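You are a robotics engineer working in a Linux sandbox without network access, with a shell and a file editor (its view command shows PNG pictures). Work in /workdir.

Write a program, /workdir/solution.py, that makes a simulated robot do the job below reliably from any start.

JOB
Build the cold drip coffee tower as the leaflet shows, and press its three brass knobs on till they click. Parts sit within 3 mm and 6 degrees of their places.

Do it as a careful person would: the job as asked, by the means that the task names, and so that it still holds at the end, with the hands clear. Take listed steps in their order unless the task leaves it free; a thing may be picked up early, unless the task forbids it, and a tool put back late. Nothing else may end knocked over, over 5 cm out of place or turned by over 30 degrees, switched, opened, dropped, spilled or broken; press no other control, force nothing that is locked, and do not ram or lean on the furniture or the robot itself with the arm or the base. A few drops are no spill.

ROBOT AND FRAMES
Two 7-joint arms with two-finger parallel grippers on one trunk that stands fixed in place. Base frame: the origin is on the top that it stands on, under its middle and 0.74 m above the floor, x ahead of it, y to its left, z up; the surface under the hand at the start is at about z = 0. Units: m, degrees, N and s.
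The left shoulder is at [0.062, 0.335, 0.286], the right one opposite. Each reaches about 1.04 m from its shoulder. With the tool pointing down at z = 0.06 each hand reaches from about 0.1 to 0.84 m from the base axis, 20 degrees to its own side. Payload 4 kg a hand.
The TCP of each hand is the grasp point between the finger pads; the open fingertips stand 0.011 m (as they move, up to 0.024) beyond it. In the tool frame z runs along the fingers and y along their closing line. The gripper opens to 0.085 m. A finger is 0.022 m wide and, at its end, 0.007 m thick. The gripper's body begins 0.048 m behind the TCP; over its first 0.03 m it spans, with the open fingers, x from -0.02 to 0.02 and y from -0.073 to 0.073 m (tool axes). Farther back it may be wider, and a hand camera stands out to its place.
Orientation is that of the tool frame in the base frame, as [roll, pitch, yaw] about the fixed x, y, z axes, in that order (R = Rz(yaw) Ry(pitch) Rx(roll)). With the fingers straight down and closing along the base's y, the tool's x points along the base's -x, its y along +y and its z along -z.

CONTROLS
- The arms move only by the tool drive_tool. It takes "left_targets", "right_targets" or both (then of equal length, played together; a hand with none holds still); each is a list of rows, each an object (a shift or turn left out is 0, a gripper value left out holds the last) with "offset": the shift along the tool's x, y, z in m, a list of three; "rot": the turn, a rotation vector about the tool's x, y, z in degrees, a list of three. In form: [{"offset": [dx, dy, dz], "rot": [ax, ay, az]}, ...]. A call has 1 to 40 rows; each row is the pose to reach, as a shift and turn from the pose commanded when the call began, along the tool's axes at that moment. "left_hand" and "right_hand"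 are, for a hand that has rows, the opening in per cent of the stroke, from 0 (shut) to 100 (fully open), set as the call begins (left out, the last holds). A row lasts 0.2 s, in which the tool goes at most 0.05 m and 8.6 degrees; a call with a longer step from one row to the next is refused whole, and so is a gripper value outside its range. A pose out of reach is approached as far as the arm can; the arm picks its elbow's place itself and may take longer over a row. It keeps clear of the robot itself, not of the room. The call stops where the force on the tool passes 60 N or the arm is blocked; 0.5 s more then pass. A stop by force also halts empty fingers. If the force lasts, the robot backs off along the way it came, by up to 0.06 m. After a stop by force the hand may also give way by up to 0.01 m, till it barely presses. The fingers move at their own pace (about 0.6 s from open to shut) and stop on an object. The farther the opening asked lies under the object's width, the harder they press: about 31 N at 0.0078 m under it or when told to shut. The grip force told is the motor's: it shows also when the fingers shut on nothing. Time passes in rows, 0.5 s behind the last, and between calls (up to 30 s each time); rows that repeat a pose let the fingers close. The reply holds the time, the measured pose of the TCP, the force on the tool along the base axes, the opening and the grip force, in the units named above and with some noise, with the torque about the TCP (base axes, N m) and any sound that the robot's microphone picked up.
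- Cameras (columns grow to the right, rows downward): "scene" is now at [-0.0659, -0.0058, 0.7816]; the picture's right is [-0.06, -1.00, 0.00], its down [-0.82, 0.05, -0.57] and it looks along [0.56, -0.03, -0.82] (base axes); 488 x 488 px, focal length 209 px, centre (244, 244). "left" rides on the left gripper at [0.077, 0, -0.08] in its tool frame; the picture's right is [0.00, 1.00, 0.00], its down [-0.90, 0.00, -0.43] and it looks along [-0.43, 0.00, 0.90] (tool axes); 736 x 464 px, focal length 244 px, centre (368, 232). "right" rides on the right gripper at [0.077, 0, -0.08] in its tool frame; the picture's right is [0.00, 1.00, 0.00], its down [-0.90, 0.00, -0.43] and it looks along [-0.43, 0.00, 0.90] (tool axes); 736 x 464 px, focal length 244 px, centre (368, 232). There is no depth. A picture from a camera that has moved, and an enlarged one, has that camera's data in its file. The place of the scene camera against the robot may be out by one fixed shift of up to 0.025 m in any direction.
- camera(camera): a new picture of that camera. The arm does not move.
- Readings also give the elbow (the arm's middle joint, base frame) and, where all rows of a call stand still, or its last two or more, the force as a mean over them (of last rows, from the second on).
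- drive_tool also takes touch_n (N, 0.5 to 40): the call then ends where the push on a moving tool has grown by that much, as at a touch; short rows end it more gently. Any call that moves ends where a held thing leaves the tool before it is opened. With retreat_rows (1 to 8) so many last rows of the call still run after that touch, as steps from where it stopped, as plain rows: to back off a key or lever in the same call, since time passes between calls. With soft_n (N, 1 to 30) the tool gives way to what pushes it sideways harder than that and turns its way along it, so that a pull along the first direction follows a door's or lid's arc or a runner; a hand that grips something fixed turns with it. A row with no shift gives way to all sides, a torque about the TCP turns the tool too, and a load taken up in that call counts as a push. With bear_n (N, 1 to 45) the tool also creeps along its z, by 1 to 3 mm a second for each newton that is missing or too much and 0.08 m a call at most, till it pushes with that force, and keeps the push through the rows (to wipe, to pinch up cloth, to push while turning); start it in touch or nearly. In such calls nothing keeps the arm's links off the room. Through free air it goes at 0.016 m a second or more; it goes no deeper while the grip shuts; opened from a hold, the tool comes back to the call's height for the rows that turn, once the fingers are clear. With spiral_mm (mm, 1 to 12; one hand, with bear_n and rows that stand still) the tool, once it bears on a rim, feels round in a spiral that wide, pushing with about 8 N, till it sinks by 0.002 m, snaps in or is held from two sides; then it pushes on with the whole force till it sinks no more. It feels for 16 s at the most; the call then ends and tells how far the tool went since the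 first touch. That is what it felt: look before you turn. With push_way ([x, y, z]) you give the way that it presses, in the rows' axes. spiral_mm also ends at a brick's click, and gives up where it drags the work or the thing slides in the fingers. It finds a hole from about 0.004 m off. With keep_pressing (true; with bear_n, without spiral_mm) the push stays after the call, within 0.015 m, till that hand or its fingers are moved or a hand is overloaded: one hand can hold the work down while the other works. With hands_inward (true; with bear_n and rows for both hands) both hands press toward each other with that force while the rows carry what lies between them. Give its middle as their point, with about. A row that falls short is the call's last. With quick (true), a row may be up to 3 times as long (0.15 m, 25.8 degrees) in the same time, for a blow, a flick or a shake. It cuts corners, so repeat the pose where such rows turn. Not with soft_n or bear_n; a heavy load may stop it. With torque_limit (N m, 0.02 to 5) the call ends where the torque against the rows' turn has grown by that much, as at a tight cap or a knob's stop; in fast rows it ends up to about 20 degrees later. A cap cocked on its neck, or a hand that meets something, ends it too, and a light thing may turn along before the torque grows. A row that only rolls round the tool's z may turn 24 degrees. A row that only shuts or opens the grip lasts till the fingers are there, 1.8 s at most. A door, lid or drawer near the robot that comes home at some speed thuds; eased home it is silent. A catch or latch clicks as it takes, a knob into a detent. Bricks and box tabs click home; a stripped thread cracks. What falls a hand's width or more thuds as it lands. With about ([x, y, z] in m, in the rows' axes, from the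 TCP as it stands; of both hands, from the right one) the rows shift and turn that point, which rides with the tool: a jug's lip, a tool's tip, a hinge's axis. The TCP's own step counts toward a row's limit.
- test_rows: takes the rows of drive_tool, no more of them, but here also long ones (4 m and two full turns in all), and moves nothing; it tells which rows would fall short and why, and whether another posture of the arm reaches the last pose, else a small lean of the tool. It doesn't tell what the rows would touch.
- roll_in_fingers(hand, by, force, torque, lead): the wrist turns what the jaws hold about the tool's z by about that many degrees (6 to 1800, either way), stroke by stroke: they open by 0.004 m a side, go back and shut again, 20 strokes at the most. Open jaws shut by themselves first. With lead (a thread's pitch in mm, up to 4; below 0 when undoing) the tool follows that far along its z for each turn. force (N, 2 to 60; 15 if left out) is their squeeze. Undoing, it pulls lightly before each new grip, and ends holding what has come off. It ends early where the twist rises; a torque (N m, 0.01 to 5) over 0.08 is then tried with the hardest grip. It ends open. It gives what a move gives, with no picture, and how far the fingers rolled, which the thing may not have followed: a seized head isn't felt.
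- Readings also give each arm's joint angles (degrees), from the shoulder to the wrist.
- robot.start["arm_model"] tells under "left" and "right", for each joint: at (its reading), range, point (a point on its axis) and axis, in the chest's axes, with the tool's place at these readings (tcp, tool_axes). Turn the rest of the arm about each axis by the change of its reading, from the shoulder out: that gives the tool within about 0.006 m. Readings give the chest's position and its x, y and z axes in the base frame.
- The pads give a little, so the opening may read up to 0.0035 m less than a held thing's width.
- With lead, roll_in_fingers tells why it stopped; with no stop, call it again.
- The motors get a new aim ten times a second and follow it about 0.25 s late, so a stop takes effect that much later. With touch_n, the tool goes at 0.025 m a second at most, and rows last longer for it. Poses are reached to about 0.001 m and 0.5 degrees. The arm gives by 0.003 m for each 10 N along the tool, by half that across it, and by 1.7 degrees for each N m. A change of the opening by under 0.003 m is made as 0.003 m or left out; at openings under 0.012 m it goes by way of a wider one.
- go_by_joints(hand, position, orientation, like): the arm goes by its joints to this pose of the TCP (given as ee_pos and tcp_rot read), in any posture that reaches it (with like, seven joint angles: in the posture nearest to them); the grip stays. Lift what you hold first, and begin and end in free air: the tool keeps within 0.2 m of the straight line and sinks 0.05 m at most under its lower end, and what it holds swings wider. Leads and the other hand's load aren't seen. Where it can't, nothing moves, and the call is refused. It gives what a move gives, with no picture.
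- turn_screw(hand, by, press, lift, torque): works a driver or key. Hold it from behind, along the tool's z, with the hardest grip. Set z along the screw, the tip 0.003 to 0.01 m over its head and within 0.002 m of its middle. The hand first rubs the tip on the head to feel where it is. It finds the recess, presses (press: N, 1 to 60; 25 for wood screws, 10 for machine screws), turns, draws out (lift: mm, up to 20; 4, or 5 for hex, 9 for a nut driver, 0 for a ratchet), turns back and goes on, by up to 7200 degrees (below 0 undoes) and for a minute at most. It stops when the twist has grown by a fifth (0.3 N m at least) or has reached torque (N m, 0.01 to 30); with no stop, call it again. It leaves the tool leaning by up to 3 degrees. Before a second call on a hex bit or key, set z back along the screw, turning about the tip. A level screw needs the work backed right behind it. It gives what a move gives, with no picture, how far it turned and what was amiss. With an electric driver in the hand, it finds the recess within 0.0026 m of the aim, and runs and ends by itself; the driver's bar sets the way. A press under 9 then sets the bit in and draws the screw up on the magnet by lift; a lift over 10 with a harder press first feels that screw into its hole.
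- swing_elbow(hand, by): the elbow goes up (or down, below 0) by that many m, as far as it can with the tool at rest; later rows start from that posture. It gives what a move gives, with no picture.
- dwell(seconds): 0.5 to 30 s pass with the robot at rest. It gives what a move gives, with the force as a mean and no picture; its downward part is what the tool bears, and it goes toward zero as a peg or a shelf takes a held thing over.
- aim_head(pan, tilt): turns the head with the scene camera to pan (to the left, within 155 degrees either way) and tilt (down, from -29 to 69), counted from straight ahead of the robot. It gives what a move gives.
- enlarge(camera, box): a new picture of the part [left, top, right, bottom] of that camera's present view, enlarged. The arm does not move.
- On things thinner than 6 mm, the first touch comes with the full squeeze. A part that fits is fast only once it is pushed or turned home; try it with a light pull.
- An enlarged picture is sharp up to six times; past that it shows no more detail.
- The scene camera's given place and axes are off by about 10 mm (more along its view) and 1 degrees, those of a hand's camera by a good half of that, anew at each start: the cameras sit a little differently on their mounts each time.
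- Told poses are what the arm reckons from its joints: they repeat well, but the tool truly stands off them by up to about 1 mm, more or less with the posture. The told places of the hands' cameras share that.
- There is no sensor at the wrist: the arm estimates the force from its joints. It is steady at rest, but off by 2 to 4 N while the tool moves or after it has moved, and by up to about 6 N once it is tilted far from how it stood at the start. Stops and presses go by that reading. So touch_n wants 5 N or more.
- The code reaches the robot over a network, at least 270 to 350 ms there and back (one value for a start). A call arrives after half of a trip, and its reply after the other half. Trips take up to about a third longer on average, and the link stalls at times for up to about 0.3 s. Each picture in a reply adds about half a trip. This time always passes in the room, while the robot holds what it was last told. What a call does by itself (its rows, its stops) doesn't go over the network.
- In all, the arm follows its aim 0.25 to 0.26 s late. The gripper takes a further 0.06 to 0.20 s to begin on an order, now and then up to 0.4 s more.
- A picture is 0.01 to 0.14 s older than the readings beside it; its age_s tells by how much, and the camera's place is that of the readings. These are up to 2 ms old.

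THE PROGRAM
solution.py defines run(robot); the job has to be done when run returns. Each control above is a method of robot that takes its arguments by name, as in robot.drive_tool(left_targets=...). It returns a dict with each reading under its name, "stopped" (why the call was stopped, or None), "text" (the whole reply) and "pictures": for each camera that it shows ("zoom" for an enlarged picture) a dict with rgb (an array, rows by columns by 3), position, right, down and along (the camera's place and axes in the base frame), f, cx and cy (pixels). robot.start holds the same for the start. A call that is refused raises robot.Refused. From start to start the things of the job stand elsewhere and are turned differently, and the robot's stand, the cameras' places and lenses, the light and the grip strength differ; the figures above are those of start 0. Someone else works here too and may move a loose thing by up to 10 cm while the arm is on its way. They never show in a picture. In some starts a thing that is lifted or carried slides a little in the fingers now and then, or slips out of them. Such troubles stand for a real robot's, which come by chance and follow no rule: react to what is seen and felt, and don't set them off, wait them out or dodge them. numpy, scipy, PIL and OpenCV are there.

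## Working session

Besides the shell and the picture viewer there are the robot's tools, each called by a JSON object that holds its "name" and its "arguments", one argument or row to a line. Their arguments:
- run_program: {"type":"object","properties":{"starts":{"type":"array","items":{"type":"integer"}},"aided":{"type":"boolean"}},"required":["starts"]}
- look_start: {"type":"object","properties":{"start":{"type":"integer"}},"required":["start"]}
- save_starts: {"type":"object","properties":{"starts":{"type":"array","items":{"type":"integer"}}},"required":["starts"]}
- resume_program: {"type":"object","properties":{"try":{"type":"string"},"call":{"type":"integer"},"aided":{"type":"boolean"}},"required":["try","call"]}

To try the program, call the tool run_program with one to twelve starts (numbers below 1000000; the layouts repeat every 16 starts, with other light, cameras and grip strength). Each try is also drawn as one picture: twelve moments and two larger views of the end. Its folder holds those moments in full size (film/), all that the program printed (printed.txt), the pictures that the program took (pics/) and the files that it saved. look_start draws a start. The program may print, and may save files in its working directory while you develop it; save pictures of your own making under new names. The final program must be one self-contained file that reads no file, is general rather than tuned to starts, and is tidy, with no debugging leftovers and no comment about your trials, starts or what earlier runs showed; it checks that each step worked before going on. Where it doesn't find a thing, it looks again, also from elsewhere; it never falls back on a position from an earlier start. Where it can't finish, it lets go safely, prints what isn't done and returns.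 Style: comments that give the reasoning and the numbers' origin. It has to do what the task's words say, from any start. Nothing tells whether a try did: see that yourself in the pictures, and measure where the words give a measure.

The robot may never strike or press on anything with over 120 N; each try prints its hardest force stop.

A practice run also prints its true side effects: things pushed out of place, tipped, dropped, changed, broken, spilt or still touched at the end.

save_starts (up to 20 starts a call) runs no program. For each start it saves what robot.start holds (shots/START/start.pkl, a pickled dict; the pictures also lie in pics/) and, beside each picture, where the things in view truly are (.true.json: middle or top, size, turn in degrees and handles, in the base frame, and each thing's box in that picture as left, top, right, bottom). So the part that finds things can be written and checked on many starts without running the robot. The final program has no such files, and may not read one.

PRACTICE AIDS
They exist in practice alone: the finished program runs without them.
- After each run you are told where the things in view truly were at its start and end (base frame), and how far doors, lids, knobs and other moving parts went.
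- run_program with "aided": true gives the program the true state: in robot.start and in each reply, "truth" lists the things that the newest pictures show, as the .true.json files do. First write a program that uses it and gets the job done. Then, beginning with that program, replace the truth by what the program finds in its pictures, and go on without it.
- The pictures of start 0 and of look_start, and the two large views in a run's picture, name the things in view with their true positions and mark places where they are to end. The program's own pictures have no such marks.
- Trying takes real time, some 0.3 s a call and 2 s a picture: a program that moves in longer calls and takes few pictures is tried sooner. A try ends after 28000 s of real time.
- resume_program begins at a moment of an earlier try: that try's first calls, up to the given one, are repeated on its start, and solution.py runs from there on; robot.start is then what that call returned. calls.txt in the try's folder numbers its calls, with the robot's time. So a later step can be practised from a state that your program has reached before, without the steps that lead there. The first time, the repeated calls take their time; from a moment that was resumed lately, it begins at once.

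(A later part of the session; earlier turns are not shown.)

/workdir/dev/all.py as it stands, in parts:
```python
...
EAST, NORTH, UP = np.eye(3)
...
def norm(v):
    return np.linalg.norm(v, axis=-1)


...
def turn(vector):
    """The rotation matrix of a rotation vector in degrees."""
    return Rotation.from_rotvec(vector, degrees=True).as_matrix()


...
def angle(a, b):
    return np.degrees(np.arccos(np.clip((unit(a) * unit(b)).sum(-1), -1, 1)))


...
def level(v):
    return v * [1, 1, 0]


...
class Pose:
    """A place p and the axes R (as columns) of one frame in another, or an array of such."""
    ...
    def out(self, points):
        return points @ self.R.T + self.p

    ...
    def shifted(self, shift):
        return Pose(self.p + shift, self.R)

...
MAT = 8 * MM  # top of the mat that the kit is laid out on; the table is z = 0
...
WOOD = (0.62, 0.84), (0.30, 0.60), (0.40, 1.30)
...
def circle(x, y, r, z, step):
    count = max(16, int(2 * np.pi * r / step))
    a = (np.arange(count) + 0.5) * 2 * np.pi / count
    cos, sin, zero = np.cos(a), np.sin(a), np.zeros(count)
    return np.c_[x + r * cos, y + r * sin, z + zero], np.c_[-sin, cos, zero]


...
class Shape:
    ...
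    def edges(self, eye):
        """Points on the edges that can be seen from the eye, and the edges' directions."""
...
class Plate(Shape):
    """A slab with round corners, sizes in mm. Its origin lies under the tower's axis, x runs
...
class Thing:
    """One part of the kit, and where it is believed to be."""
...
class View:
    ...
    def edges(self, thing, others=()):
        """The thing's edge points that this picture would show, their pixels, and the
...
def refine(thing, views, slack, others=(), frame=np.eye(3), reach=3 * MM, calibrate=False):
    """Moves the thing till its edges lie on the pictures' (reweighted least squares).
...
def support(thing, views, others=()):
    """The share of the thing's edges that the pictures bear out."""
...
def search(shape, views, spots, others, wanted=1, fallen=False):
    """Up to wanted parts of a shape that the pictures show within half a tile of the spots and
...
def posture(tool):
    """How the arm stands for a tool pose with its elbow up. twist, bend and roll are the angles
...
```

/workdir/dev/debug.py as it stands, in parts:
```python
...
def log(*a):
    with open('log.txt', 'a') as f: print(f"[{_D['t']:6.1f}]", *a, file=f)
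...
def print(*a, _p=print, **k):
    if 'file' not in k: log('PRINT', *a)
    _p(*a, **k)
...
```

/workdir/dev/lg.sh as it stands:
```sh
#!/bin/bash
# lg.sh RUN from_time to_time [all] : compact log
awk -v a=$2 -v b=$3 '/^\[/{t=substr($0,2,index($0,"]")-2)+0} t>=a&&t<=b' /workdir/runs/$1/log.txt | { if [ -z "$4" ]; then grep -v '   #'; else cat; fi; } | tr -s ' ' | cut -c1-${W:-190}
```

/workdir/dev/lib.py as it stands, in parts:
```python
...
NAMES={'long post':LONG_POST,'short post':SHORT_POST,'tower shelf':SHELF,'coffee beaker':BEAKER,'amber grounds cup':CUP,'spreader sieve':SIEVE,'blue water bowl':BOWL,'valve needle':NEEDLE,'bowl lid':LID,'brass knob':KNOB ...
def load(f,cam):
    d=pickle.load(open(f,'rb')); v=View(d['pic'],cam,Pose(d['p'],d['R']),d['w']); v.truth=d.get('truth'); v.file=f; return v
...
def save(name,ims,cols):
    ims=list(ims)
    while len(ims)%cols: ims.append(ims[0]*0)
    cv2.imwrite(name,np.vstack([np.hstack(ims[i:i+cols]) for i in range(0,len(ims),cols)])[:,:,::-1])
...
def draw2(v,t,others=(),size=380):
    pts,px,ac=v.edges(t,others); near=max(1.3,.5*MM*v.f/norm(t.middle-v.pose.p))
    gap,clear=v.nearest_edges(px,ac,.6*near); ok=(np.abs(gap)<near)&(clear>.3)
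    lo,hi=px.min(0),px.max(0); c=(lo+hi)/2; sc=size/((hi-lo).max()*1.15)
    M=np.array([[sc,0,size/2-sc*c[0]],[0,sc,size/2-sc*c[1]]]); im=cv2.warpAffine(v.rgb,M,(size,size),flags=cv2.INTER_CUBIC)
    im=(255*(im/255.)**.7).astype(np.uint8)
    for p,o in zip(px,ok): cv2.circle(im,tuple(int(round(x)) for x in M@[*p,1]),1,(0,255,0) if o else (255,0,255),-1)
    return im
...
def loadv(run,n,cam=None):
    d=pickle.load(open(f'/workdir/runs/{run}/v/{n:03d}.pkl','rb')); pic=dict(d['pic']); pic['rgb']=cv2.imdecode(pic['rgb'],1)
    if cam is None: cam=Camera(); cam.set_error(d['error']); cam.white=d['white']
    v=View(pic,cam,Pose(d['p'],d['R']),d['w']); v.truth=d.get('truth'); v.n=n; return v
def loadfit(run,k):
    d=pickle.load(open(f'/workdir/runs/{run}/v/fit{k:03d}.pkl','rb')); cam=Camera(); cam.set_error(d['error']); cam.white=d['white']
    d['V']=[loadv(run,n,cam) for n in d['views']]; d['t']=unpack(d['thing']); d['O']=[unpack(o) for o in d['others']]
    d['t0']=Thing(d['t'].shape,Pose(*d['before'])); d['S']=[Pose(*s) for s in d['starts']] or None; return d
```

```bash
cd /workdir; cat build.sh; cd dev; OMP_NUM_THREADS=1 python3 - <<'E'
from lib import *
v=loadv('015_start46',74)
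for t in v.truth: print(t)
v=loadv('015_start45',57)
for t in v.truth:
    if t['tilt']>3: print(t)
E
W=230 ./lg.sh 015_start51 400 640 all | head -120
```

```text
#!/bin/bash
# build.sh            -> final solution.py ; build.sh dbg [extra files] -> with logging
cd /workdir; cat src/[0-9]*.py > solution.py
if [ "$1" = dbg ]; then shift; cat dev/debug.py "$@" >> solution.py; fi
python -c "import ast;ast.parse(open('solution.py').read())"; wc -l solution.py; awk 'length>100{print FILENAME": "FNR}' src/*.py
{'name': 'long post', 'centre': [0.441, -0.167, 0.091], 'size': [0.016, 0.016, 0.125], 'yaw': -170.0, 'tilt': 0, 'foot_top_z': [0.028, 0.153]}
{'name': 'short post', 'centre': [0.511, -0.165, 0.191], 'size': [0.016, 0.016, 0.106], 'yaw': 109.0, 'tilt': 0, 'foot_top_z': [0.138, 0.244]}
{'name': 'long post', 'centre': [0.511, -0.165, 0.091], 'size': [0.016, 0.016, 0.125], 'yaw': 100.0, 'tilt': 0, 'foot_top_z': [0.028, 0.153]}
{'name': 'short post', 'centre': [0.443, -0.097, 0.191], 'size': [0.016, 0.016, 0.106], 'yaw': 80.0, 'tilt': 0, 'foot_top_z': [0.138, 0.244]}
{'name': 'long post', 'centre': [0.443, -0.097, 0.091], 'size': [0.016, 0.016, 0.125], 'yaw': 90.0, 'tilt': 0, 'foot_top_z': [0.028, 0.153]}
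{'name': 'short post', 'centre': [0.442, -0.166, 0.191], 'size': [0.016, 0.016, 0.106], 'yaw': 70.0, 'tilt': 0, 'foot_top_z': [0.138, 0.244]}
{'name': 'tower shelf', 'centre': [0.465, -0.143, 0.133], 'size': [0.124, 0.096, 0.01], 'yaw': 135.0, 'tilt': 0, 'foot_top_z': [0.128, 0.138]}
{'name': 'tower shelf', 'centre': [0.466, -0.142, 0.227], 'size': [0.124, 0.096, 0.01], 'yaw': 135.0, 'tilt': 0, 'foot_top_z': [0.222, 0.232]}
{'name': 'coffee beaker', 'centre': [0.474, -0.134, 0.065], 'size': [0.056, 0.056, 0.084], 'yaw': 14.0, 'tilt': 0, 'foot_top_z': [0.023, 0.107]}
{'name': 'amber grounds cup', 'centre': [0.474, -0.134, 0.153], 'size': [0.054, 0.054, 0.062], 'yaw': 46.0, 'tilt': 0, 'foot_top_z': [0.122, 0.184]}
{'name': 'spreader sieve', 'centre': [0.475, -0.133, 0.17], 'size': [0.045, 0.045, 0.058], 'yaw': 88.0, 'tilt': 0, 'foot_top_z': [0.141, 0.199]}
{'name': 'blue water bowl', 'centre': [0.434, 0.013, 0.046], 'size': [0.058, 0.058, 0.076], 'yaw': 144.0, 'tilt': 0, 'foot_top_z': [0.008, 0.084]}
{'name': 'valve needle', 'centre': [0.371, -0.039, 0.045], 'size': [0.014, 0.014, 0.07], 'yaw': 135.0, 'tilt': 0, 'foot_top_z': [0.01, 0.08]}
{'name': 'bowl lid', 'centre': [0.385, 0.153, 0.022], 'size': [0.058, 0.058, 0.028], 'yaw': -65.0, 'tilt': 0, 'foot_top_z': [0.008, 0.036]}
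{'name': 'brass knob', 'centre': [0.442, -0.166, 0.242], 'size': [0.018, 0.018, 0.019], 'yaw': -107.0, 'tilt': 0, 'foot_top_z': [0.232, 0.251]}
{'name': 'brass knob', 'centre': [0.336, -0.119, 0.019], 'size': [0.018, 0.018, 0.019], 'yaw': -19.0, 'tilt': 135, 'foot_top_z': [0.005, 0.033]}
{'name': 'tower shelf', 'centre': [0.364, 0.006, 0.064], 'size': [0.124, 0.096, 0.01], 'yaw': -43.0, 'tilt': 136, 'foot_top_z': [0.008, 0.12]}
[ 401.2] #142 drive 2 {'right_hand': 0.0} -> [581.1 22.2 44.2] F [-0.2, 0.9, 1.6] w 52.5 q [ 53 60 10 67 26 58 -107] ez 0.5 
[ 408.3] #143 drive 30 {} -> [521.4 -67.3 210.4] F [-0.3, 0.0, 1.6] w 52.5 q [ 51 28 -4 116 82 47 -3] ez 0.66 
[ 411.5] #144 drive 12 {} -> [500.3 -98.5 208. ] F [0.5, 0.4, 1.6] w 52.5 q [ 53 28 -3 131 107 53 23] ez 0.66 
[ 411.5] FIT37 [48] 0.49 moved [0. 0. 0.] cup [509. -99.2 188.7] tilt 0.2 err [-1. -0.2 0.7] true tilt 1
[ 411.5] FIT38 [48] 0.41 moved [0. 0. 0.] cup [509. -99.2 188.7] tilt 0.2 err [-1. -0.2 0.7] true tilt 1
[ 411.5] FIT39 [48] 0.77 moved [ 0.5 -0.5 0.6] shelf [ 501.2 -108.8 133.6] tilt 0.1 err [ 1.2 -0.8 0.6] true tilt 0
[ 415.4] #146 drive 5 {'touch_n': 8} -> [501.2 -99.5 192.5] F [-1.0, 2.1, 2.4] w 52.5 q [ 53 30 -3 132 109 54 20] ez 0.65 
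[ 418.0] #147 drive 8 {'touch_n': 8} -> [501.4 -99.3 173.7] F [-0.3, 2.1, 2.6] w 52.5 q [ 53 34 -3 132 111 56 15] ez 0.63 TOUCH row 8
[ 418.0] LOWER True [0.4 0.2 1.4]
[ 419.4] #148 drive 2 {'right_hand': 74.1} -> [501.3 -99.3 173.6] F [-0.1, 2.1, 2.1] w 63.6 q [ 53 34 -3 132 111 56 15] ez 0.63 
[ 421.1] #149 drive 4 {} -> [ 500.9 -100. 224.5] F [1.7, 0.9, 2.9] w 63.6 q [ 53 26 -3 130 103 53 28] ez 0.67 
[ 421.1] FIT40 [49] 0.75 moved [ 1.7 -0.2 0.5] cup [ 511.4 -100.5 153.5] tilt 0.3 err [ 0.4 -0.5 0.5] true tilt 0
[ 421.1] FAULT belief moved sieve [37.7 25.6 0. ]
[ 421.1] ===== sieve 7
[ 421.1] PLAN sieve [ 609.3 -193.3 36.8] tilt 0.4 err [37.3 24.7 -0.2] true tilt 0 cost 0.07 hold 0.0 w 14 pitch 0 HOME take tilt 0 head -170 leave tilt 0 head -155 0.9s
[ 430.0] #151 drive 32 {'right_hand': 35.3} -> [ 599.3 -184. 190.5] F [-0.1, 1.9, 2.3] w 29.6 q [15 35 -2 79 4 60 7] ez 0.63 
[ 432.0] #152 drive 6 {'right_hand': 35.3} -> [ 609.3 -193.6 120.6] F [-1.3, 1.4, 2.1] w 29.6 q [15 44 1 76 0 60 -4] ez 0.59 
[ 432.0] FIT41 [50] 0.19 moved [0. 0. 0.] sieve [ 609.3 -193.3 36.8] tilt 0.4 err [37.3 24.7 -0.2] true tilt 0
[ 432.0] PRINT sieve: it is no longer where it was
[ 437.2] #154 drive 19 {} -> [ 608.4 -194.1 260.7] F [-1.2, 1.6, -0.7] w 29.6 q [ 3 39 -24 62 15 82 81] ez 0.61 
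[ 442.0] #156 drive 17 {} -> [ 609.8 -193. 259.4] F [0.2, 1.5, -0.8] w 29.6 q [12 38 -3 62 2 81 -1] ez 0.62 
[ 446.9] #158 drive 17 {} -> [ 609.2 -193.5 260.4] F [-1.9, 1.9, -0.2] w 29.6 q [ 22 38 17 62 -11 81 -82] ez 0.62 
[ 446.9] FIT42 [51, 52, 53] 0.22 moved [0. 0. 0.] sieve [ 609.3 -193.3 36.8] tilt 0.4 err [37.3 24.7 -0.2] true tilt 0
[ 446.9] FIT43 [51, 52, 53] 0.83 moved [ 0. -0.2 -0.3] shelf [ 691.2 -279.6 20.9] tilt 7.9 err [-0.8 -0.6 -0.1] true tilt 7
[ 446.9] SEARCH sieve [51, 52, 53] 1.4s 
 0.90 sieve [ 572. -219. 37.3] tilt 0.4 err [-0. -1. 0.3] true tilt 0
[ 446.9] ===== sieve 7
[ 446.9] PLAN sieve [ 572. -219. 37.3] tilt 0.4 err [-0. -1. 0.3] true tilt 0 cost 0.11 hold 0.0 w 14 pitch 0 HOME take tilt 0 head 180 leave tilt 0 head -155 0.7s
[ 453.8] #160 drive 16 {} -> [ 571.7 -219.4 120.6] F [-1.2, 1.8, 1.6] w 29.6 q [ 11 39 -2 86 2 54 -14] ez 0.61 
[ 453.8] FIT44 [54] 0.91 moved [-0.2 0.2 0.2] sieve [ 571.8 -218.9 37.5] tilt 0.1 err [-0.2 -0.9 0.5] true tilt 0
[ 457.6] #162 drive 12 {'touch_n': 8, 'right_hand': 35.3} -> [ 571.4 -218.7 77.7] F [-1.5, 1.1, 1.6] w 29.6 q [ 11 43 -2 89 2 48 -14] ez 0.6 
[ 459.2] #163 drive 2 {'right_hand': 0.0} -> [ 571.7 -218.7 78.2] F [-1.4, 0.8, 1.8] w 13.7 q [ 11 42 -2 89 2 48 -14] ez 0.6 
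[ 461.2] #164 drive 14 {} -> [ 572. -219.3 213.9] F [-0.7, 0.9, 1.1] w 0.0 q [ 11 33 -2 79 2 67 -13] ez 0.64 stopped in row 6 : the held thing left the tool; the commanded pose is now the measured one heard: thud
[ 461.2] PRINT sieve: it slipped out of the fingers
[ 465.9] #165 drive 19 {} -> [ 571.7 -219.4 259.7] F [-0.3, 1.9, 0.3] w 0.0 q [ -3 34 -27 72 15 77 79] ez 0.64 
[ 470.7] #167 drive 17 {} -> [ 571.8 -219. 260.6] F [-0.6, 2.4, 0.7] w 0.0 q [ 9 32 -6 72 3 77 -2] ez 0.64 
[ 475.4] #169 drive 17 {} -> [ 572.5 -219.5 259.8] F [-2.4, 2.1, 0.4] w 0.0 q [ 20 31 15 73 -8 76 -83] ez 0.64 
[ 475.4] FIT45 [55, 56, 57] 0.45 moved [0. 0. 0.] sieve [ 509.7 -100.3 170. ] tilt 0.0 err [-29.3 75.7 137. ] true tilt 84
[ 475.4] FIT46 [55, 56, 57] 0.80 moved [-0.1 0.2 0. ] shelf [ 691.1 -279.4 20.9] tilt 7.5 err [-0.9 -0.4 -0.1] true tilt 7
[ 475.4] SEARCH sieve [55, 56, 57] 20.7s 
 0.36 sieve [ 561.5 -113.3 35.1] tilt 18.5 err [22.5 62.7 2.1] true tilt 84
[ 503.1] #171 drive 25 {} -> [ 564.2 -132.1 259.3] F [-1.4, 1.6, -0.4] w 0.0 q [ 10 36 -22 68 13 79 49] ez 0.63 
[ 505.3] #172 drive 7 {} -> [ 560.3 -113.3 260.4] F [-1.5, 1.5, 0.1] w 0.0 q [ 8 38 -30 66 18 80 78] ez 0.62 
[ 510.1] #174 drive 17 {} -> [ 562.1 -113.6 260. ] F [-0.8, 1.8, -0.3] w 0.0 q [19 35 -8 67 5 79 -3] ez 0.63 
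[ 515.0] #176 drive 17 {} -> [ 561.5 -113.2 259.6] F [-1.3, 1.6, 0.4] w 0.0 q [ 30 34 12 68 -7 78 -84] ez 0.63 
[ 515.0] FIT47 [58, 59, 60] 0.80 moved [ 0. -0.2 0.1] needle [406.6 -4. 45.5] tilt 0.2 err [-0.4 -1. 0.5] true tilt 0
[ 515.0] SEARCH sieve [58, 59, 60] 14.4s 
 0.51 sieve [ 537.3 -177.2 34.5] tilt 91.0 err [-1.7 -1.2 1.5] true tilt 84
[ 515.0] ===== sieve 7
[ 515.0] PLAN sieve [ 537.3 -177.2 34.5] tilt 91.0 err [-1.7 -1.2 1.5] true tilt 84 cost 38.77 hold 8.5 w 6 pitch 110 rest [ 693.5 -105.8 22.3] tilt 106 take tilt 19 head 126 leave tilt 4 head -85 17.4s
[ 548.6] #178 drive 12 {} -> [ 543.9 -188.9 112. ] F [-1.6, 0.0, 1.8] w 0.0 q [ 7 43 2 83 -20 64 -50] ez 0.59 
[ 548.6] FIT48 [61] 0.65 moved [ 1.2 2. -0.8] sieve [ 538.4 -175.3 33.8] tilt 84.9 err [-0.6 0.7 0.8] true tilt 84
[ 553.2] #180 drive 16 {'touch_n': 8, 'right_hand': 17.6} -> [ 547.1 -186.6 51.7] F [-0.4, -0.3, 0.9] w 14.7 q [ 3 52 -1 81 -24 62 -44] ez 0.55 
[ 554.6] #181 drive 2 {'right_hand': 0.0} -> [ 547.1 -186.6 51.9] F [-0.4, -0.3, 1.4] w 6.1 q [ 3 52 -1 81 -24 62 -44] ez 0.55 
[ 562.7] #182 drive 36 {} -> [692.5 -99.1 64.3] F [0.4, 1.4, 1.1] w 6.1 q [ 16 66 -18 43 21 75 65] ez 0.46 
[ 562.7] FIT49 [62] 0.75 moved [-0.2 -0.2 0.3] sieve [ 693. -106.6 42.3] tilt 108.4 err [-0. -1.6 0.3] true tilt 108
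[ 565.4] #184 drive 6 {'touch_n': 8} -> [693. -97.7 47.8] F [-0.5, 1.4, 1.6] w 6.1 q [ 18 68 -17 41 23 76 64] ez 0.45 
[ 567.3] #185 drive 6 {'touch_n': 8} -> [693.6 -97.3 44.2] F [0.7, 1.5, 1.3] w 6.1 q [ 18 68 -17 41 22 75 64] ez 0.44 TOUCH row 5
[ 567.3] LOWER True [0.6 0.1 0.3]
[ 568.7] #186 drive 2 {'right_hand': 17.6} -> [692.6 -97. 44.4] F [-0.2, 1.3, -0.1] w 14.7 q [ 18 68 -17 41 22 75 63] ez 0.45 
[ 570.5] #187 drive 5 {} -> [692.7 -97. 106.5] F [0.3, 2.4, 0.1] w 14.7 q [ 18 64 -17 37 22 82 65] ez 0.47 
[ 570.5] FIT50 [63] 0.70 moved [-0.3 0.7 -0.5] sieve [ 693.2 -105.2 21.9] tilt 106.3 err [ 0.2 -1.2 -0.1] true tilt 106
[ 570.5] ===== sieve 7
[ 570.5] PLAN sieve [ 693.2 -105.2 21.9] tilt 106.3 err [ 0.2 -1.2 -0.1] true tilt 106 cost 22.85 hold 4.4 w 14 pitch 75 rest [ 693.5 -105.8 37. ] tilt 0 take tilt 31 head 95 leave tilt 75 head 120 8.2s
[ 586.4] #189 drive 31 {} -> [ 695.9 -131.5 161.8] F [-1.9, 1.4, 0.0] w 14.7 q [ 4 56 -6 49 -22 76 -58] ez 0.52 
[ 589.0] #190 drive 9 {} -> [ 696.5 -137.3 102.9] F [-0.7, 0.6, 1.5] w 14.7 q [ 1 60 -4 54 -30 70 -76] ez 0.5 
[ 589.0] FIT51 [64] 0.79 moved [ 0.2 2.2 -0. ] sieve [ 693.3 -103. 21.8] tilt 106.0 err [ 0.3 1. -0.2] true tilt 106
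[ 594.2] #192 drive 19 {'touch_n': 8, 'right_hand': 27.1} -> [ 695.9 -134.8 34.4] F [0.1, -0.5, 2.6] w 22.9 q [ 1 66 -4 56 -31 64 -72] ez 0.46 
[ 595.8] #193 drive 2 {'right_hand': 0.0} -> [ 696. -134.9 34.6] F [-0.9, 0.7, 2.9] w 14.1 q [ 1 66 -4 56 -31 64 -72] ez 0.46 
[ 601.3] #194 drive 23 {} -> [683.3 -87.8 84.1] F [-0.7, 1.7, 1.6] w 13.7 q [ 58 89 47 36 24 85 -112] ez 0.29 
[ 601.3] FIT52 [65] 0.73 moved [ 0.6 -1.2 -0.9] sieve [ 694.3 -107.4 55.7] tilt 0.4 err [ 1.3 -2.4 -1.3] true tilt 1
[ 603.8] #196 drive 5 {'touch_n': 8} -> [681.9 -86.4 69.6] F [-1.6, 1.1, 1.4] w 13.7 q [ 58 90 46 36 23 85 -113] ez 0.28 
[ 605.9] #197 drive 6 {'touch_n': 8} -> [683.5 -85.7 63.8] F [-1.8, 1.4, 4.0] w 13.7 q [ 58 91 47 35 23 85 -113] ez 0.27 TOUCH row 6
[ 605.9] LOWER True [ 1.1 0.8 -1.7]
[ 607.3] #198 drive 2 {'right_hand': 27.1} -> [682.4 -86.5 63.7] F [-1.4, 0.4, 1.6] w 22.9 q [ 58 91 47 35 23 84 -113] ez 0.28 
[ 608.7] #199 drive 3 {} -> [682.7 -87.1 102. ] F [-2.1, 1.3, 1.6] w 22.9 q [ 59 86 47 39 24 83 -111] ez 0.31 
[ 608.7] FIT53 [66] 0.69 moved [-0.1 1.1 -0.4] sieve [ 693.4 -104.8 36.6] tilt 0.9 err [ 0.4 -1.8 -0.4] true tilt 0
[ 608.7] ===== sieve 7
[ 608.7] PLAN sieve [ 693.4 -104.8 36.6] tilt 0.9 err [ 0.4 -1.8 -0.4] true tilt 0 cost 0.10 hold 0.0 w 14 pitch 0 HOME take tilt 1 head -160 leave tilt 0 head -155 0.6s
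[ 616.5] #201 drive 29 {} -> [ 693.3 -103.2 120.1] F [-0.2, 0.3, 2.0] w 22.5 q [20 60 0 41 1 79 0] ez 0.49 
[ 616.5] FIT54 [67] 0.86 moved [-1.2 1. 0.3] sieve [ 692.2 -103.8 36.9] tilt 0.4 err [-0.8 -0.8 -0.1] true tilt 0
[ 620.4] #203 drive 12 {'touch_n': 8, 'right_hand': 35.3} -> [ 692.5 -103.9 77. ] F [-1.5, 1.6, 2.2] w 29.6 q [20 63 0 44 1 74 0] ez 0.48 
[ 622.0] #204 drive 2 {'right_hand': 0.0} -> [ 692.6 -103.9 77.4] F [-1.5, 1.6, 2.4] w 14.1 q [20 63 0 44 1 74 0] ez 0.48 
[ 625.8] #205 drive 14 {} -> [509.4 -99.9 273.5] F [-2.5, 1.1, 0.3] w 14.1 q [25 28 -3 75 2 77 -3] ez 0.66 
[ 625.8] FIT55 [68] 0.83 moved [-0.6 -0.2 -1.6] sieve [ 508.7 -100.3 231.4] tilt 1.1 err [-1.3 -1.3 -1.6] true tilt 0
[ 625.8] FIT56 [68] 0.24 moved [0. 0. 0.] cup [ 509.7 -100.3 153. ] tilt 0.0 err [ 5.7 -11.3 -13. ] true tilt 16
[ 625.8] PRINT sieve: the cup is not where it was
[ 630.1] #207 drive 13 {} -> [578.9 33.8 99.8] F [-1.3, 1.0, 0.6] w 14.1 q [34 56 -4 56 5 69 -2] ez 0.52 
[ 630.1] FIT57 [69] 0.83 moved [-1.2 -0.5 -0.4] sieve [577. 32.1 57.3] tilt 0.6 err [-1. -1.9 -1.7] true tilt 1
[ 632.8] #209 drive 6 {'touch_n': 8} -> [577.7 33.2 83.3] F [-1.2, 1.0, 1.2] w 14.1 q [33 56 -5 57 4 68 -2] ez 0.52 
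[ 634.8] #210 drive 6 {'touch_n': 8} -> [579.4 33.6 77.7] F [-0.5, 0.8, 3.2] w 14.1 q [33 57 -5 58 4 66 -2] ez 0.52 TOUCH row 6
[ 634.8] LOWER True [ 0.6 0.4 -1.8]
[ 636.2] #211 drive 2 {'right_hand': 27.1} -> [579.3 32.9 77.4] F [1.0, 0.5, 1.1] w 22.5 q [33 56 -5 58 4 66 -2] ez 0.52 
[ 637.7] #212 drive 3 {} -> [579.3 33.1 120.9] F [0.6, 2.0, -0.4] w 22.5 q [33 54 -5 56 4 71 -1] ez 0.53 
```

```bash
cd /workdir/dev; OMP_NUM_THREADS=1 python3 - <<'E'
from lib import *
for n in (47,48,49,50,51,55,58,68):
    v=loadv('015_start51',n)
    print(n,[(t['name'][-5:],t['centre'],t['tilt']) for t in v.truth if t['name'] in('tower shelf','amber grounds cup','tower base') and t['centre'][0]<.6])
import glob
f=sorted(glob.glob('/workdir/runs/015_start51/v/state*.pkl')); print(f)
E
W=230 ./lg.sh 015_start51 370 402 all;  W=230 ./lg.sh 015_start51 640 2000 all | grep -E "PRINT|block|PLAN|force" | head -20
```

```text
47 [('shelf', [0.5, -0.108, 0.133], 0), ('s cup', [0.595, 0.008, 0.035], 90)]
48 [('shelf', [0.5, -0.108, 0.133], 0), ('s cup', [0.51, -0.099, 0.188], 1)]
49 [('shelf', [0.501, -0.108, 0.133], 0), ('s cup', [0.511, -0.1, 0.153], 0)]
50 [('shelf', [0.501, -0.108, 0.133], 0), ('s cup', [0.511, -0.1, 0.153], 0)]
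51 [('shelf', [0.501, -0.108, 0.133], 0), ('s cup', [0.511, -0.1, 0.153], 0)]
55 [('shelf', [0.501, -0.108, 0.133], 0), ('s cup', [0.511, -0.1, 0.153], 0)]
58 [('shelf', [0.501, -0.108, 0.133], 0), ('s cup', [0.511, -0.1, 0.153], 0)]
68 [('shelf', [0.494, -0.1, 0.149], 16), ('s cup', [0.504, -0.089, 0.166], 16)]
['/workdir/runs/015_start51/v/state032.pkl', '/workdir/runs/015_start51/v/state043.pkl', '/workdir/runs/015_start51/v/state054.pkl', '/workdir/runs/015_start51/v/state065.pkl', '/workdir/runs/015_start51/v/state076.pkl', '/workdir/runs/015_start51/v/state089.pkl', '/workdir/runs/015_start51/v/state101.pkl', '/workdir/runs/015_start51/v/state114.pkl', '/workdir/runs/015_start51/v/state127.pkl', '/workdir/runs/015_start51/v/state138.pkl', '/workdir/runs/015_start51/v/state150.pkl', '/workdir/runs/015_start51/v/state159.pkl', '/workdir/runs/015_start51/v/state177.pkl', '/workdir/runs/015_start51/v/state188.pkl', '/workdir/runs/015_start51/v/state200.pkl', '/workdir/runs/015_start51/v/state225.pkl', '/workdir/runs/015_start51/v/state250.pkl', '/workdir/runs/015_start51/v/state275.pkl']
[ 371.6] #130 drive 23 {'touch_n': 8, 'right_hand': 74.1} -> [ 667.2 -141.5 31.5] F [1.3, -0.1, 1.2] w 63.2 q [-29 72 -54 86 18 25 64] ez 0.42 
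[ 373.5] #131 drive 2 {'right_hand': 0.0} -> [ 667.3 -141.7 31.8] F [1.1, -0.1, 1.3] w 53.6 q [-29 72 -54 86 18 25 64] ez 0.42 
[ 380.2] #132 drive 29 {} -> [592. 14.6 63.1] F [-3.4, 1.3, -1.4] w 53.6 q [ 6 76 -27 41 -17 83 -51] ez 0.39 
[ 380.2] FIT34 [45] 0.60 moved [ 0.4 -0.2 0.4] cup [598.3 10.8 56.2] tilt 90.9 err [ 0.3 -0.2 1.2] true tilt 92
[ 383.0] #134 drive 6 {'touch_n': 8} -> [592.1 14.2 45.1] F [-0.6, 1.3, 0.8] w 53.6 q [ 6 78 -27 40 -17 83 -51] ez 0.38 
[ 384.8] #135 drive 6 {'touch_n': 8} -> [592.4 14.3 43.2] F [-3.0, 0.8, 1.7] w 53.6 q [ 6 78 -27 40 -17 82 -51] ez 0.38 TOUCH row 5
[ 384.8] LOWER True [ 0.7 -0.3 1.2]
[ 386.2] #136 drive 2 {'right_hand': 74.1} -> [591.1 14.2 43.1] F [-1.9, 0.1, -1.0] w 62.8 q [ 6 78 -27 41 -17 82 -51] ez 0.38 
[ 388.1] #137 drive 5 {} -> [591.3 14.3 105.8] F [-1.1, -0.6, -1.4] w 62.8 q [ 6 72 -27 41 -18 86 -54] ez 0.42 
[ 388.1] FIT35 [46] 0.63 moved [-3.6 -2.1 0.9] cup [594.3 8.7 35.8] tilt 90.1 err [-0.7 0.7 0.8] true tilt 90
[ 388.1] ===== cup 6
[ 388.1] PLAN cup [594.3 8.7 35.8] tilt 90.1 err [-0.7 0.7 0.8] true tilt 90 cost 12.66 hold 0.0 w 54 pitch 60 HOME take tilt 30 head 136 leave tilt 60 head -5 0.8s
[ 394.1] #139 drive 19 {} -> [580.7 22.2 114.5] F [0.2, 2.5, 2.2] w 62.8 q [ 52 54 8 65 26 64 -103] ez 0.53 
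[ 394.1] FIT36 [47] 0.56 moved [ 1.2 -0.5 -0.2] cup [595.5 8.1 35.6] tilt 90.0 err [0.5 0.1 0.6] true tilt 90
[ 399.3] #141 drive 19 {'touch_n': 8, 'right_hand': 74.1} -> [581.2 22.2 44. ] F [-1.0, 1.0, 1.4] w 62.8 q [ 53 60 10 67 26 58 -107] ez 0.5 
[ 401.2] #142 drive 2 {'right_hand': 0.0} -> [581.1 22.2 44.2] F [-0.2, 0.9, 1.6] w 52.5 q [ 53 60 10 67 26 58 -107] ez 0.5 
[ 674.7] PLAN sieve [579. 33.6 36.7] tilt 0.4 err [ 0. -0.4 -0.3] true tilt 0 cost 0.06 hold 0.0 w 14 pitch 0 HOME take tilt 0 head -145 leave tilt 0 head -155 0.7s
[ 689.8] PRINT sieve: the cup is not where it was
[ 739.5] PLAN sieve [685. -72. 36.6] tilt 0.5 err [ 0. -1. -0.4] true tilt 0 cost 0.07 hold 0.0 w 14 pitch 0 HOME take tilt 0 head -157 leave tilt 0 head -155 0.7s
[ 754.9] PRINT sieve: the cup is not where it was
[ 804.1] PLAN sieve [683.2 -73.8 36.9] tilt 0.5 err [ 0.2 -0.8 -0.1] true tilt 0 cost 0.07 hold 0.0 w 14 pitch 0 HOME take tilt 1 head -157 leave tilt 0 head -155 0.7s
[ 819.5] PRINT sieve: the cup is not where it was
[ 819.5] PRINT Stopped: the sieve could not be fitted. Not fitted: sieve, short post, short post, short post, shelf, knob, knob, knob, bowl, needle, lid
```

```bash
cd /workdir/dev; ls ../shots | head -3; cat > fk.py <<'E'
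from lib import *
S=pickle.load(open(sorted(glob.glob('/workdir/shots/*/start.pkl'))[0],'rb')); M=S['arm_model']['right']; CH=np.array(S['chest position'])
def fk(q):
    T=Pose([0,0,0]); pts=[]
    for j,a in zip(M['joints'],q):
        p,ax=np.array(j['point']),np.array(j['axis']); pts.append(T.out(p)+CH)
        R=turn(ax*(a-j['at'])); T=T@Pose(p-R@p,R)
    tool=T@Pose(M['tcp'],np.array(M['tool_axes']).T)
    return tool.shifted(CH),pts
if __name__=='__main__':
    print(M); print(S['right_ee_pos'],fk(S['right_joint angles'])[0].p,S['right_elbow'],fk(S['right_joint angles'])[1])
E
python3 fk.py
```

```text
0
1
10
{'at': [-130.96, -41.53, -68.22, 101.21, -38.2, 95.53, -115.22], 'range': [[-175.0, 175.0], [-126.0, 126.0], [-175.0, 175.0], [2.0, 145.0], [-175.0, 175.0], [-117.0, 117.0], [-175.0, 175.0]], 'point': [[0.06, -0.33, -0.1283], [0.0559, -0.3265, 0.0], [0.1426, -0.217, 0.1575], [0.2387, -0.1098, 0.3111], [0.3319, -0.2957, 0.3271], [0.3771, -0.391, 0.3373], [0.3772, -0.3908, 0.1698]], 'axis': [[0.0, 0.0, 1.0], [0.7551, -0.6556, 0.0], [-0.4347, -0.5007, -0.7486], [0.7359, 0.2817, -0.6157], [-0.4247, 0.9002, -0.0958], [0.9044, 0.4267, -0.0002], [0.0004, -0.0005, 1.0]], 'slides': [False, False, False, False, False, False, False], 'tcp': [0.3771, -0.3907, 0.0278], 'tool_axes': [[-1.0, -0.0007, 0.0004], [-0.0007, 1.0, 0.0005], [-0.0004, 0.0005, -1.0]]}Traceback (most recent call last):
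  File "/workdir/dev/fk.py", line 11, in <module>
    print(M); print(S['right_ee_pos'],fk(S['right_joint angles'])[0].p,S['right_elbow'],fk(S['right_joint angles'])[1])
                                      ~~^^^^^^^^^^^^^^^^^^^^^^^^^
  File "/workdir/dev/fk.py", line 5, in fk
    for j,a in zip(M['joints'],q):
                   ~^^^^^^^^^^
KeyError: 'joints'
```

```bash
cd /workdir/dev; cat > fk.py <<'E'
from lib import *
S=pickle.load(open(sorted(glob.glob('/workdir/shots/*/start.pkl'))[0],'rb')); M=S['arm_model']['right']; CH=np.array(S['chest position'])
def fk(q):
    T=Pose([0,0,0]); pts=[]
    for p,ax,at,a in zip(np.array(M['point']),np.array(M['axis']),M['at'],q):
        pts.append(T.out(p)+CH)
        R=turn(ax*(a-at)); T=T@Pose(p-R@p,R)
    tool=T@Pose(M['tcp'],np.array(M['tool_axes']).T)
    return tool.shifted(CH),pts
if __name__=='__main__':
    rows=[]
    for f in sorted(glob.glob('/workdir/runs/015*/log.txt')):
        for l in open(f):
            m=re.search(r'\[ *([\d.]+)\].*#(\d+).* q \[(.*?)\] ez ([\d.]+)',l)
            if m:
                q=np.array(m.group(3).split(),float); tool,pts=fk(q); P=posture(tool)
                rows.append((f.split('/')[3],float(m.group(1)),angle(tool.axis,-UP),P.elbow,pts[3],P.wrist,q,P.stretch))
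    d=np.array([r[3][2]-r[4][2] for r in rows]); t=np.array([r[2] for r in rows]); dl=np.array([norm(level(r[3]-r[4])) for r in rows])
    for lo,hi in ((0,5),(5,20),(20,40),(40,60),(60,95)):
        s=(t>=lo)&(t<hi); print(lo,hi,s.sum(),'dz',np.percentile(d[s],[50,90,99,100])*1e3,'side',np.percentile(dl[s],[50,90,99,100])*1e3)
    for r in sorted(rows,key=lambda r:r[4][2])[:400:14]: print(r[0],r[1],round(r[2]),'model',r[3],'real',r[4],'wrist',r[5],r[6],round(r[7],3))
E
python3 fk.py
```

```text
0 5 2101 dz [ 8.81 33.24 83.9  95.45] side [ 64.97 128.69 197.62 239.41]
5 20 167 dz [10.09 45.8  92.32 98.82] side [ 63.6  127.98 188.9  190.12]
20 40 30 dz [ 6.31 31.23 72.96 74.4 ] side [ 53.69 126.4  133.5  133.93]
40 60 81 dz [ 64.91 211.92 217.71 217.71] side [127.71 297.98 298.39 299.81]
60 95 61 dz [ 65.4  219.89 220.57 220.57] side [139.19 299.81 300.62 301.01]
015_start24 1080.0 70 model [ 0.33 -0.02  0.36] real [0.2  0.05 0.16] wrist [0.49 0.16 0.16] [-112. -106.  -74.   49.  -43.   82.  -85.] 0.669
015_start48 352.5 61 model [ 0.46 -0.36  0.41] real [ 0.45 -0.49  0.34] wrist [ 0.73 -0.38  0.24] [-21.  84. -58.  48.  -2.  70. 101.] 0.667
015_start24 1290.9 68 model [ 0.47 -0.38  0.39] real [ 0.47 -0.28  0.36] wrist [ 0.7  -0.41  0.18] [-176.  -80. -146.   54.  -90.  106.  138.] 0.652
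015_start48 398.9 45 model [ 0.46 -0.33  0.43] real [ 0.46 -0.44  0.38] wrist [ 0.72 -0.32  0.25] [-14.  77. -42.  53.  -4.  62. 100.] 0.655
015_start51 371.6 43 model [ 0.42 -0.34  0.51] real [ 0.4  -0.53  0.42] wrist [ 0.6  -0.34  0.26] [-29.  72. -54.  86.  18.  25.  64.] 0.535
015_start24 286.1 38 model [ 0.41 -0.39  0.52] real [ 0.4  -0.52  0.45] wrist [ 0.7  -0.43  0.4 ] [-28.  68. -58.  53.  15.  85.  71.] 0.653
015_start24 878.1 60 model [ 0.23 -0.39  0.67] real [ 0.21 -0.69  0.45] wrist [ 0.42 -0.45  0.42] [-65.  68. -93. 114.  18.  42.  63.] 0.399
015_start24 876.3 60 model [ 0.22 -0.39  0.67] real [ 0.21 -0.68  0.46] wrist [ 0.42 -0.45  0.43] [-65.  67. -94. 114.  17.  42.  62.] 0.399
015_start48 415.0 61 model [ 0.42 -0.33  0.5 ] real [ 0.42 -0.47  0.46] wrist [ 0.55 -0.33  0.21] [-21.  66. -34.  96. -86.  27. -25.] 0.492
015_start24 872.6 60 model [ 0.22 -0.39  0.67] real [ 0.2  -0.68  0.46] wrist [ 0.42 -0.45  0.44] [-66.  66. -95. 113.  16.  44.  62.] 0.404
015_start51 749.6 1 model [ 0.41 -0.19  0.47] real [ 0.41 -0.19  0.47] wrist [ 0.69 -0.07  0.38] [22. 64. -2. 42.  2. 75.  0.] 0.688
015_start51 826.6 0 model [ 0.41 -0.19  0.48] real [ 0.41 -0.19  0.48] wrist [ 0.69 -0.08  0.4 ] [22. 63.  2. 42. -2. 75.  2.] 0.688
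015_start45 238.8 10 model [ 0.42 -0.25  0.49] real [ 0.43 -0.3   0.48] wrist [ 0.7  -0.18  0.37] [  5.  63. -22.  50.  23.  60. -14.] 0.665
015_start51 824.0 0 model [ 0.41 -0.2   0.48] real [ 0.41 -0.2   0.48] wrist [ 0.69 -0.08  0.41] [22. 62.  2. 41. -2. 77.  2.] 0.69
015_start43 146.0 0 model [ 0.4 -0.2  0.5] real [ 0.42 -0.25  0.49] wrist [ 0.67 -0.08  0.39] [ 13.  62. -25.  51.  23.  71. -14.] 0.663
015_start46 270.8 0 model [ 0.42 -0.37  0.5 ] real [ 0.42 -0.41  0.49] wrist [ 0.7  -0.39  0.35] [-11.  61. -13.  58.  13.  62. -47.] 0.641
015_start51 616.5 1 model [ 0.4  -0.21  0.5 ] real [ 0.4  -0.21  0.5 ] wrist [ 0.69 -0.1   0.44] [20. 60.  0. 41.  1. 79.  0.] 0.69
015_start49 289.4 9 model [ 0.38 -0.18  0.51] real [ 0.41 -0.24  0.5 ] wrist [ 0.64 -0.06  0.39] [ 15.  60. -25.  55.  24.  60.  -7.] 0.652
015_start51 274.0 20 model [ 0.41 -0.27  0.52] real [ 0.42 -0.34  0.51] wrist [ 0.7  -0.22  0.42] [  0.  59. -26.  52.  28.  54. -14.] 0.659
015_start48 311.1 5 model [ 0.38 -0.19  0.51] real [ 0.4  -0.22  0.51] wrist [ 0.66 -0.06  0.42] [ 19.  58. -14.  50.  14.  68. -27.] 0.667
015_start49 425.3 0 model [ 0.13 -0.02  0.56] real [ 0.27 -0.05  0.51] wrist [0.18 0.2  0.35] [ 54.  58. -45.  83.  45.  58.  26.] 0.555
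015_start43 406.2 1 model [ 0.16 -0.08  0.61] real [ 0.35 -0.14  0.52] wrist [0.25 0.13 0.4 ] [ 35.  57. -62.  92.  54.  66.  26.] 0.514
015_start24 1276.6 0 model [ 0.36 -0.23  0.57] real [ 0.34 -0.12  0.52] wrist [ 0.65 -0.13  0.57] [-146.  -55. -120.   42.  -46.   99.  111.] 0.685
015_start44 290.1 0 model [ 0.17 -0.06  0.59] real [ 0.33 -0.12  0.53] wrist [0.25 0.13 0.35] [ 39.  56. -50.  94.  51.  55.  28.] 0.506
015_start46 100.8 1 model [ 0.38 -0.22  0.54] real [ 0.4  -0.28  0.53] wrist [ 0.66 -0.12  0.45] [ 10.  55. -25.  53.  22.  76. -11.] 0.658
015_start51 680.7 1 model [ 0.34 -0.14  0.53] real [ 0.34 -0.14  0.53] wrist [0.58 0.04 0.43] [35. 54.  0. 55. -1. 71.  1.] 0.655
015_start18 267.1 0 model [ 0.37 -0.24  0.55] real [ 0.4  -0.32  0.54] wrist [ 0.62 -0.17  0.37] [  3.  54. -26.  74.  25.  58. -12.] 0.587
015_start42 202.2 0 model [ 0.39 -0.35  0.55] real [ 0.39 -0.38  0.54] wrist [ 0.67 -0.35  0.39] [ -8.  53. -12.  66.  11.  62. -50.] 0.616
015_start48 368.8 8 model [ 0.38 -0.24  0.55] real [ 0.38 -0.25  0.55] wrist [ 0.67 -0.16  0.47] [ 15.  52.  -1.  52.  -7.  75. -64.] 0.662
```

```bash
cd /workdir/dev; OMP_NUM_THREADS=1 python3 - <<'E'
from lib import *
import json
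for d in sorted(glob.glob('/workdir/shots/*')):
    T=[]
    for f in glob.glob(d+'/**/*.true.json',recursive=True):
        j=json.load(open(f)); T+= j if isinstance(j,list) else j.get('things',[])
    print(d[-2:], sorted({(t['name'][-6:],t['yaw']) for t in T if t['name'] in('valve needle','tower shelf','tower base')}), sorted({t['name'] for t in T}-set(NAMES)))
E
grep -h -A3 "===== needle" ../runs/015_start44/log.txt | cut -c1-200; grep  "needle" ../runs/015_start44/log.txt | tail -12 | cut -c1-200
```

```text
/0 [(' shelf', 135.0), ('needle', 135.0)] []
/1 [(' shelf', 135.0), ('needle', 135.0)] []
10 [(' shelf', 135.0), ('needle', 135.0)] []
11 [(' shelf', 135.0), ('needle', 135.0)] []
12 [(' shelf', 135.0), ('needle', 135.0)] []
13 [(' shelf', 135.0), ('needle', 135.0)] []
14 [(' shelf', 135.0), ('needle', 135.0)] []
15 [(' shelf', 135.0), ('needle', 135.0)] []
/2 [(' shelf', 135.0), ('needle', 135.0)] []
/3 [(' shelf', 135.0), ('needle', 135.0)] []
/4 [(' shelf', 135.0), ('needle', 135.0)] []
/5 [(' shelf', 135.0), ('needle', 135.0)] []
/6 [(' shelf', 135.0), ('needle', 135.0)] []
/7 [(' shelf', 135.0), ('needle', 135.0)] []
/8 [(' shelf', 135.0), ('needle', 135.0)] ['cold drip tower leaflet']
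/9 [(' shelf', 135.0), ('needle', 135.0)] []
[ 718.2] ===== needle 16
[ 718.2] PLAN needle [407.1  -3.6  45.2] tilt 0.4 err [ 0.1 -0.6  0.2] true tilt 0 cost 7.55 hold 4.5 w 14 pitch 0 HOME take tilt 0 head -140 leave tilt 0 head -155 6.9s
[ 730.0]   #273 drive 15 {'right_hand': 35.3} -> [406.9  -4.2 135.1] F [-0.7, 0.3, 1.7] w 30.3 q [ 28  36 -22  94  15  54 -16] ez 0.63 
[ 730.0] FIT78 [84] 0.75 moved [-0.1 -0.4 -0.1] needle [407.1  -4.   45.1] tilt 0.1 err [ 0.1 -1.   0.1] true tilt 0
[  70.4] SEARCH needle [2, 3, 4, 7, 10, 13] 0.4s 
          0.76 needle [407.4  -3.5  45.5] tilt 0.5 err [ 0.4 -0.5  0.5] true tilt 0
[ 361.8] FIT33 [45, 46, 47] 0.78 moved [-0.2 -0.1 -0.3] needle [407.1  -3.6  45.2] tilt 0.4 err [ 0.1 -0.6  0.2] true tilt 0
[ 718.2] ===== needle 16
[ 718.2] PLAN needle [407.1  -3.6  45.2] tilt 0.4 err [ 0.1 -0.6  0.2] true tilt 0 cost 7.55 hold 4.5 w 14 pitch 0 HOME take tilt 0 head -140 leave tilt 0 head -155 6.9s
[ 730.0] FIT78 [84] 0.75 moved [-0.1 -0.4 -0.1] needle [407.1  -4.   45.1] tilt 0.1 err [ 0.1 -1.   0.1] true tilt 0
[ 740.0] FIT79 [85] 0.72 moved [ 0.5 -0.5 -0.4] needle [509.7 -99.  291.6] tilt 0.6 err [ 0.7 -1.   0.6] true tilt 0
[ 748.4] FIT81 [86] 0.75 moved [1.4 1.4 5.5] needle [512.  -98.5 260.5] tilt 1.4 err [2.  0.5 5.5] true tilt 0
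[ 748.4] PRINT needle: it is not seen in its place
[ 763.1] FIT82 [87, 88, 89] 0.73 moved [0.1 1.1 0.9] needle [510.8 -98.9 255.9] tilt 0.7 err [0.8 0.1 0.9] true tilt 0
```

```bash
cd /workdir/dev; OMP_NUM_THREADS=1 python3 - <<'E'
from lib import *
ims=[]
B=Plate('block',WOOD,(13,-13,13,1,23))
for run,n in (('015_start44',84),('014_start39',66)):
    v=loadv(run,n); t=Thing(B,Pose([.407,-.0036,MAT],turn(UP*135)))
    pts,px,ac=v.edges(t); c=px.mean(0); sc=2.2
    M=np.array([[sc,0,250-sc*c[0]],[0,sc,250-sc*c[1]]]); im=cv2.warpAffine(v.rgb,M,(500,500),flags=cv2.INTER_CUBIC)
    for p in px: cv2.circle(im,tuple(int(round(x)) for x in M@[*p,1]),2,(255,0,255),-1)
    ims.append(im)
    best=[]
    for h in np.arange(10,17,.5):
        for z in np.arange(16,28,1):
            t=Thing(Plate('b',WOOD,(h,-h,h,.6,z)),Pose([.407,-.0036,MAT],turn(UP*135)))
            refine(t,[v],[.0005,.0005,1e-4,.1,.1,1]); best.append((support(t,[v]),h,z))
    print(sorted(best)[-5:])
d=loadfit('015_start44',81); ims.append(cv2.resize(draw2(d['V'][0],d['t'],d['O'],500),(500,500)))
save('/workdir/pics/a.png',ims,3)
E
```

```text
[(np.float64(0.5229369893130942), np.float64(12.0), np.int64(18)), (np.float64(0.5231596157813266), np.float64(11.5), np.int64(22)), (np.float64(0.5245901639344263), np.float64(11.5), np.int64(21)), (np.float64(0.5256885738557198), np.float64(12.0), np.int64(17)), (np.float64(0.5573770491803278), np.float64(11.5), np.int64(20))]
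[(np.float64(0.5659897228190165), np.float64(12.0), np.int64(19)), (np.float64(0.5711591031719155), np.float64(11.5), np.int64(21)), (np.float64(0.5713658473748097), np.float64(11.5), np.int64(20)), (np.float64(0.5908740251307822), np.float64(11.5), np.int64(23)), (np.float64(0.610051561307525), np.float64(11.0), np.int64(22))]
```

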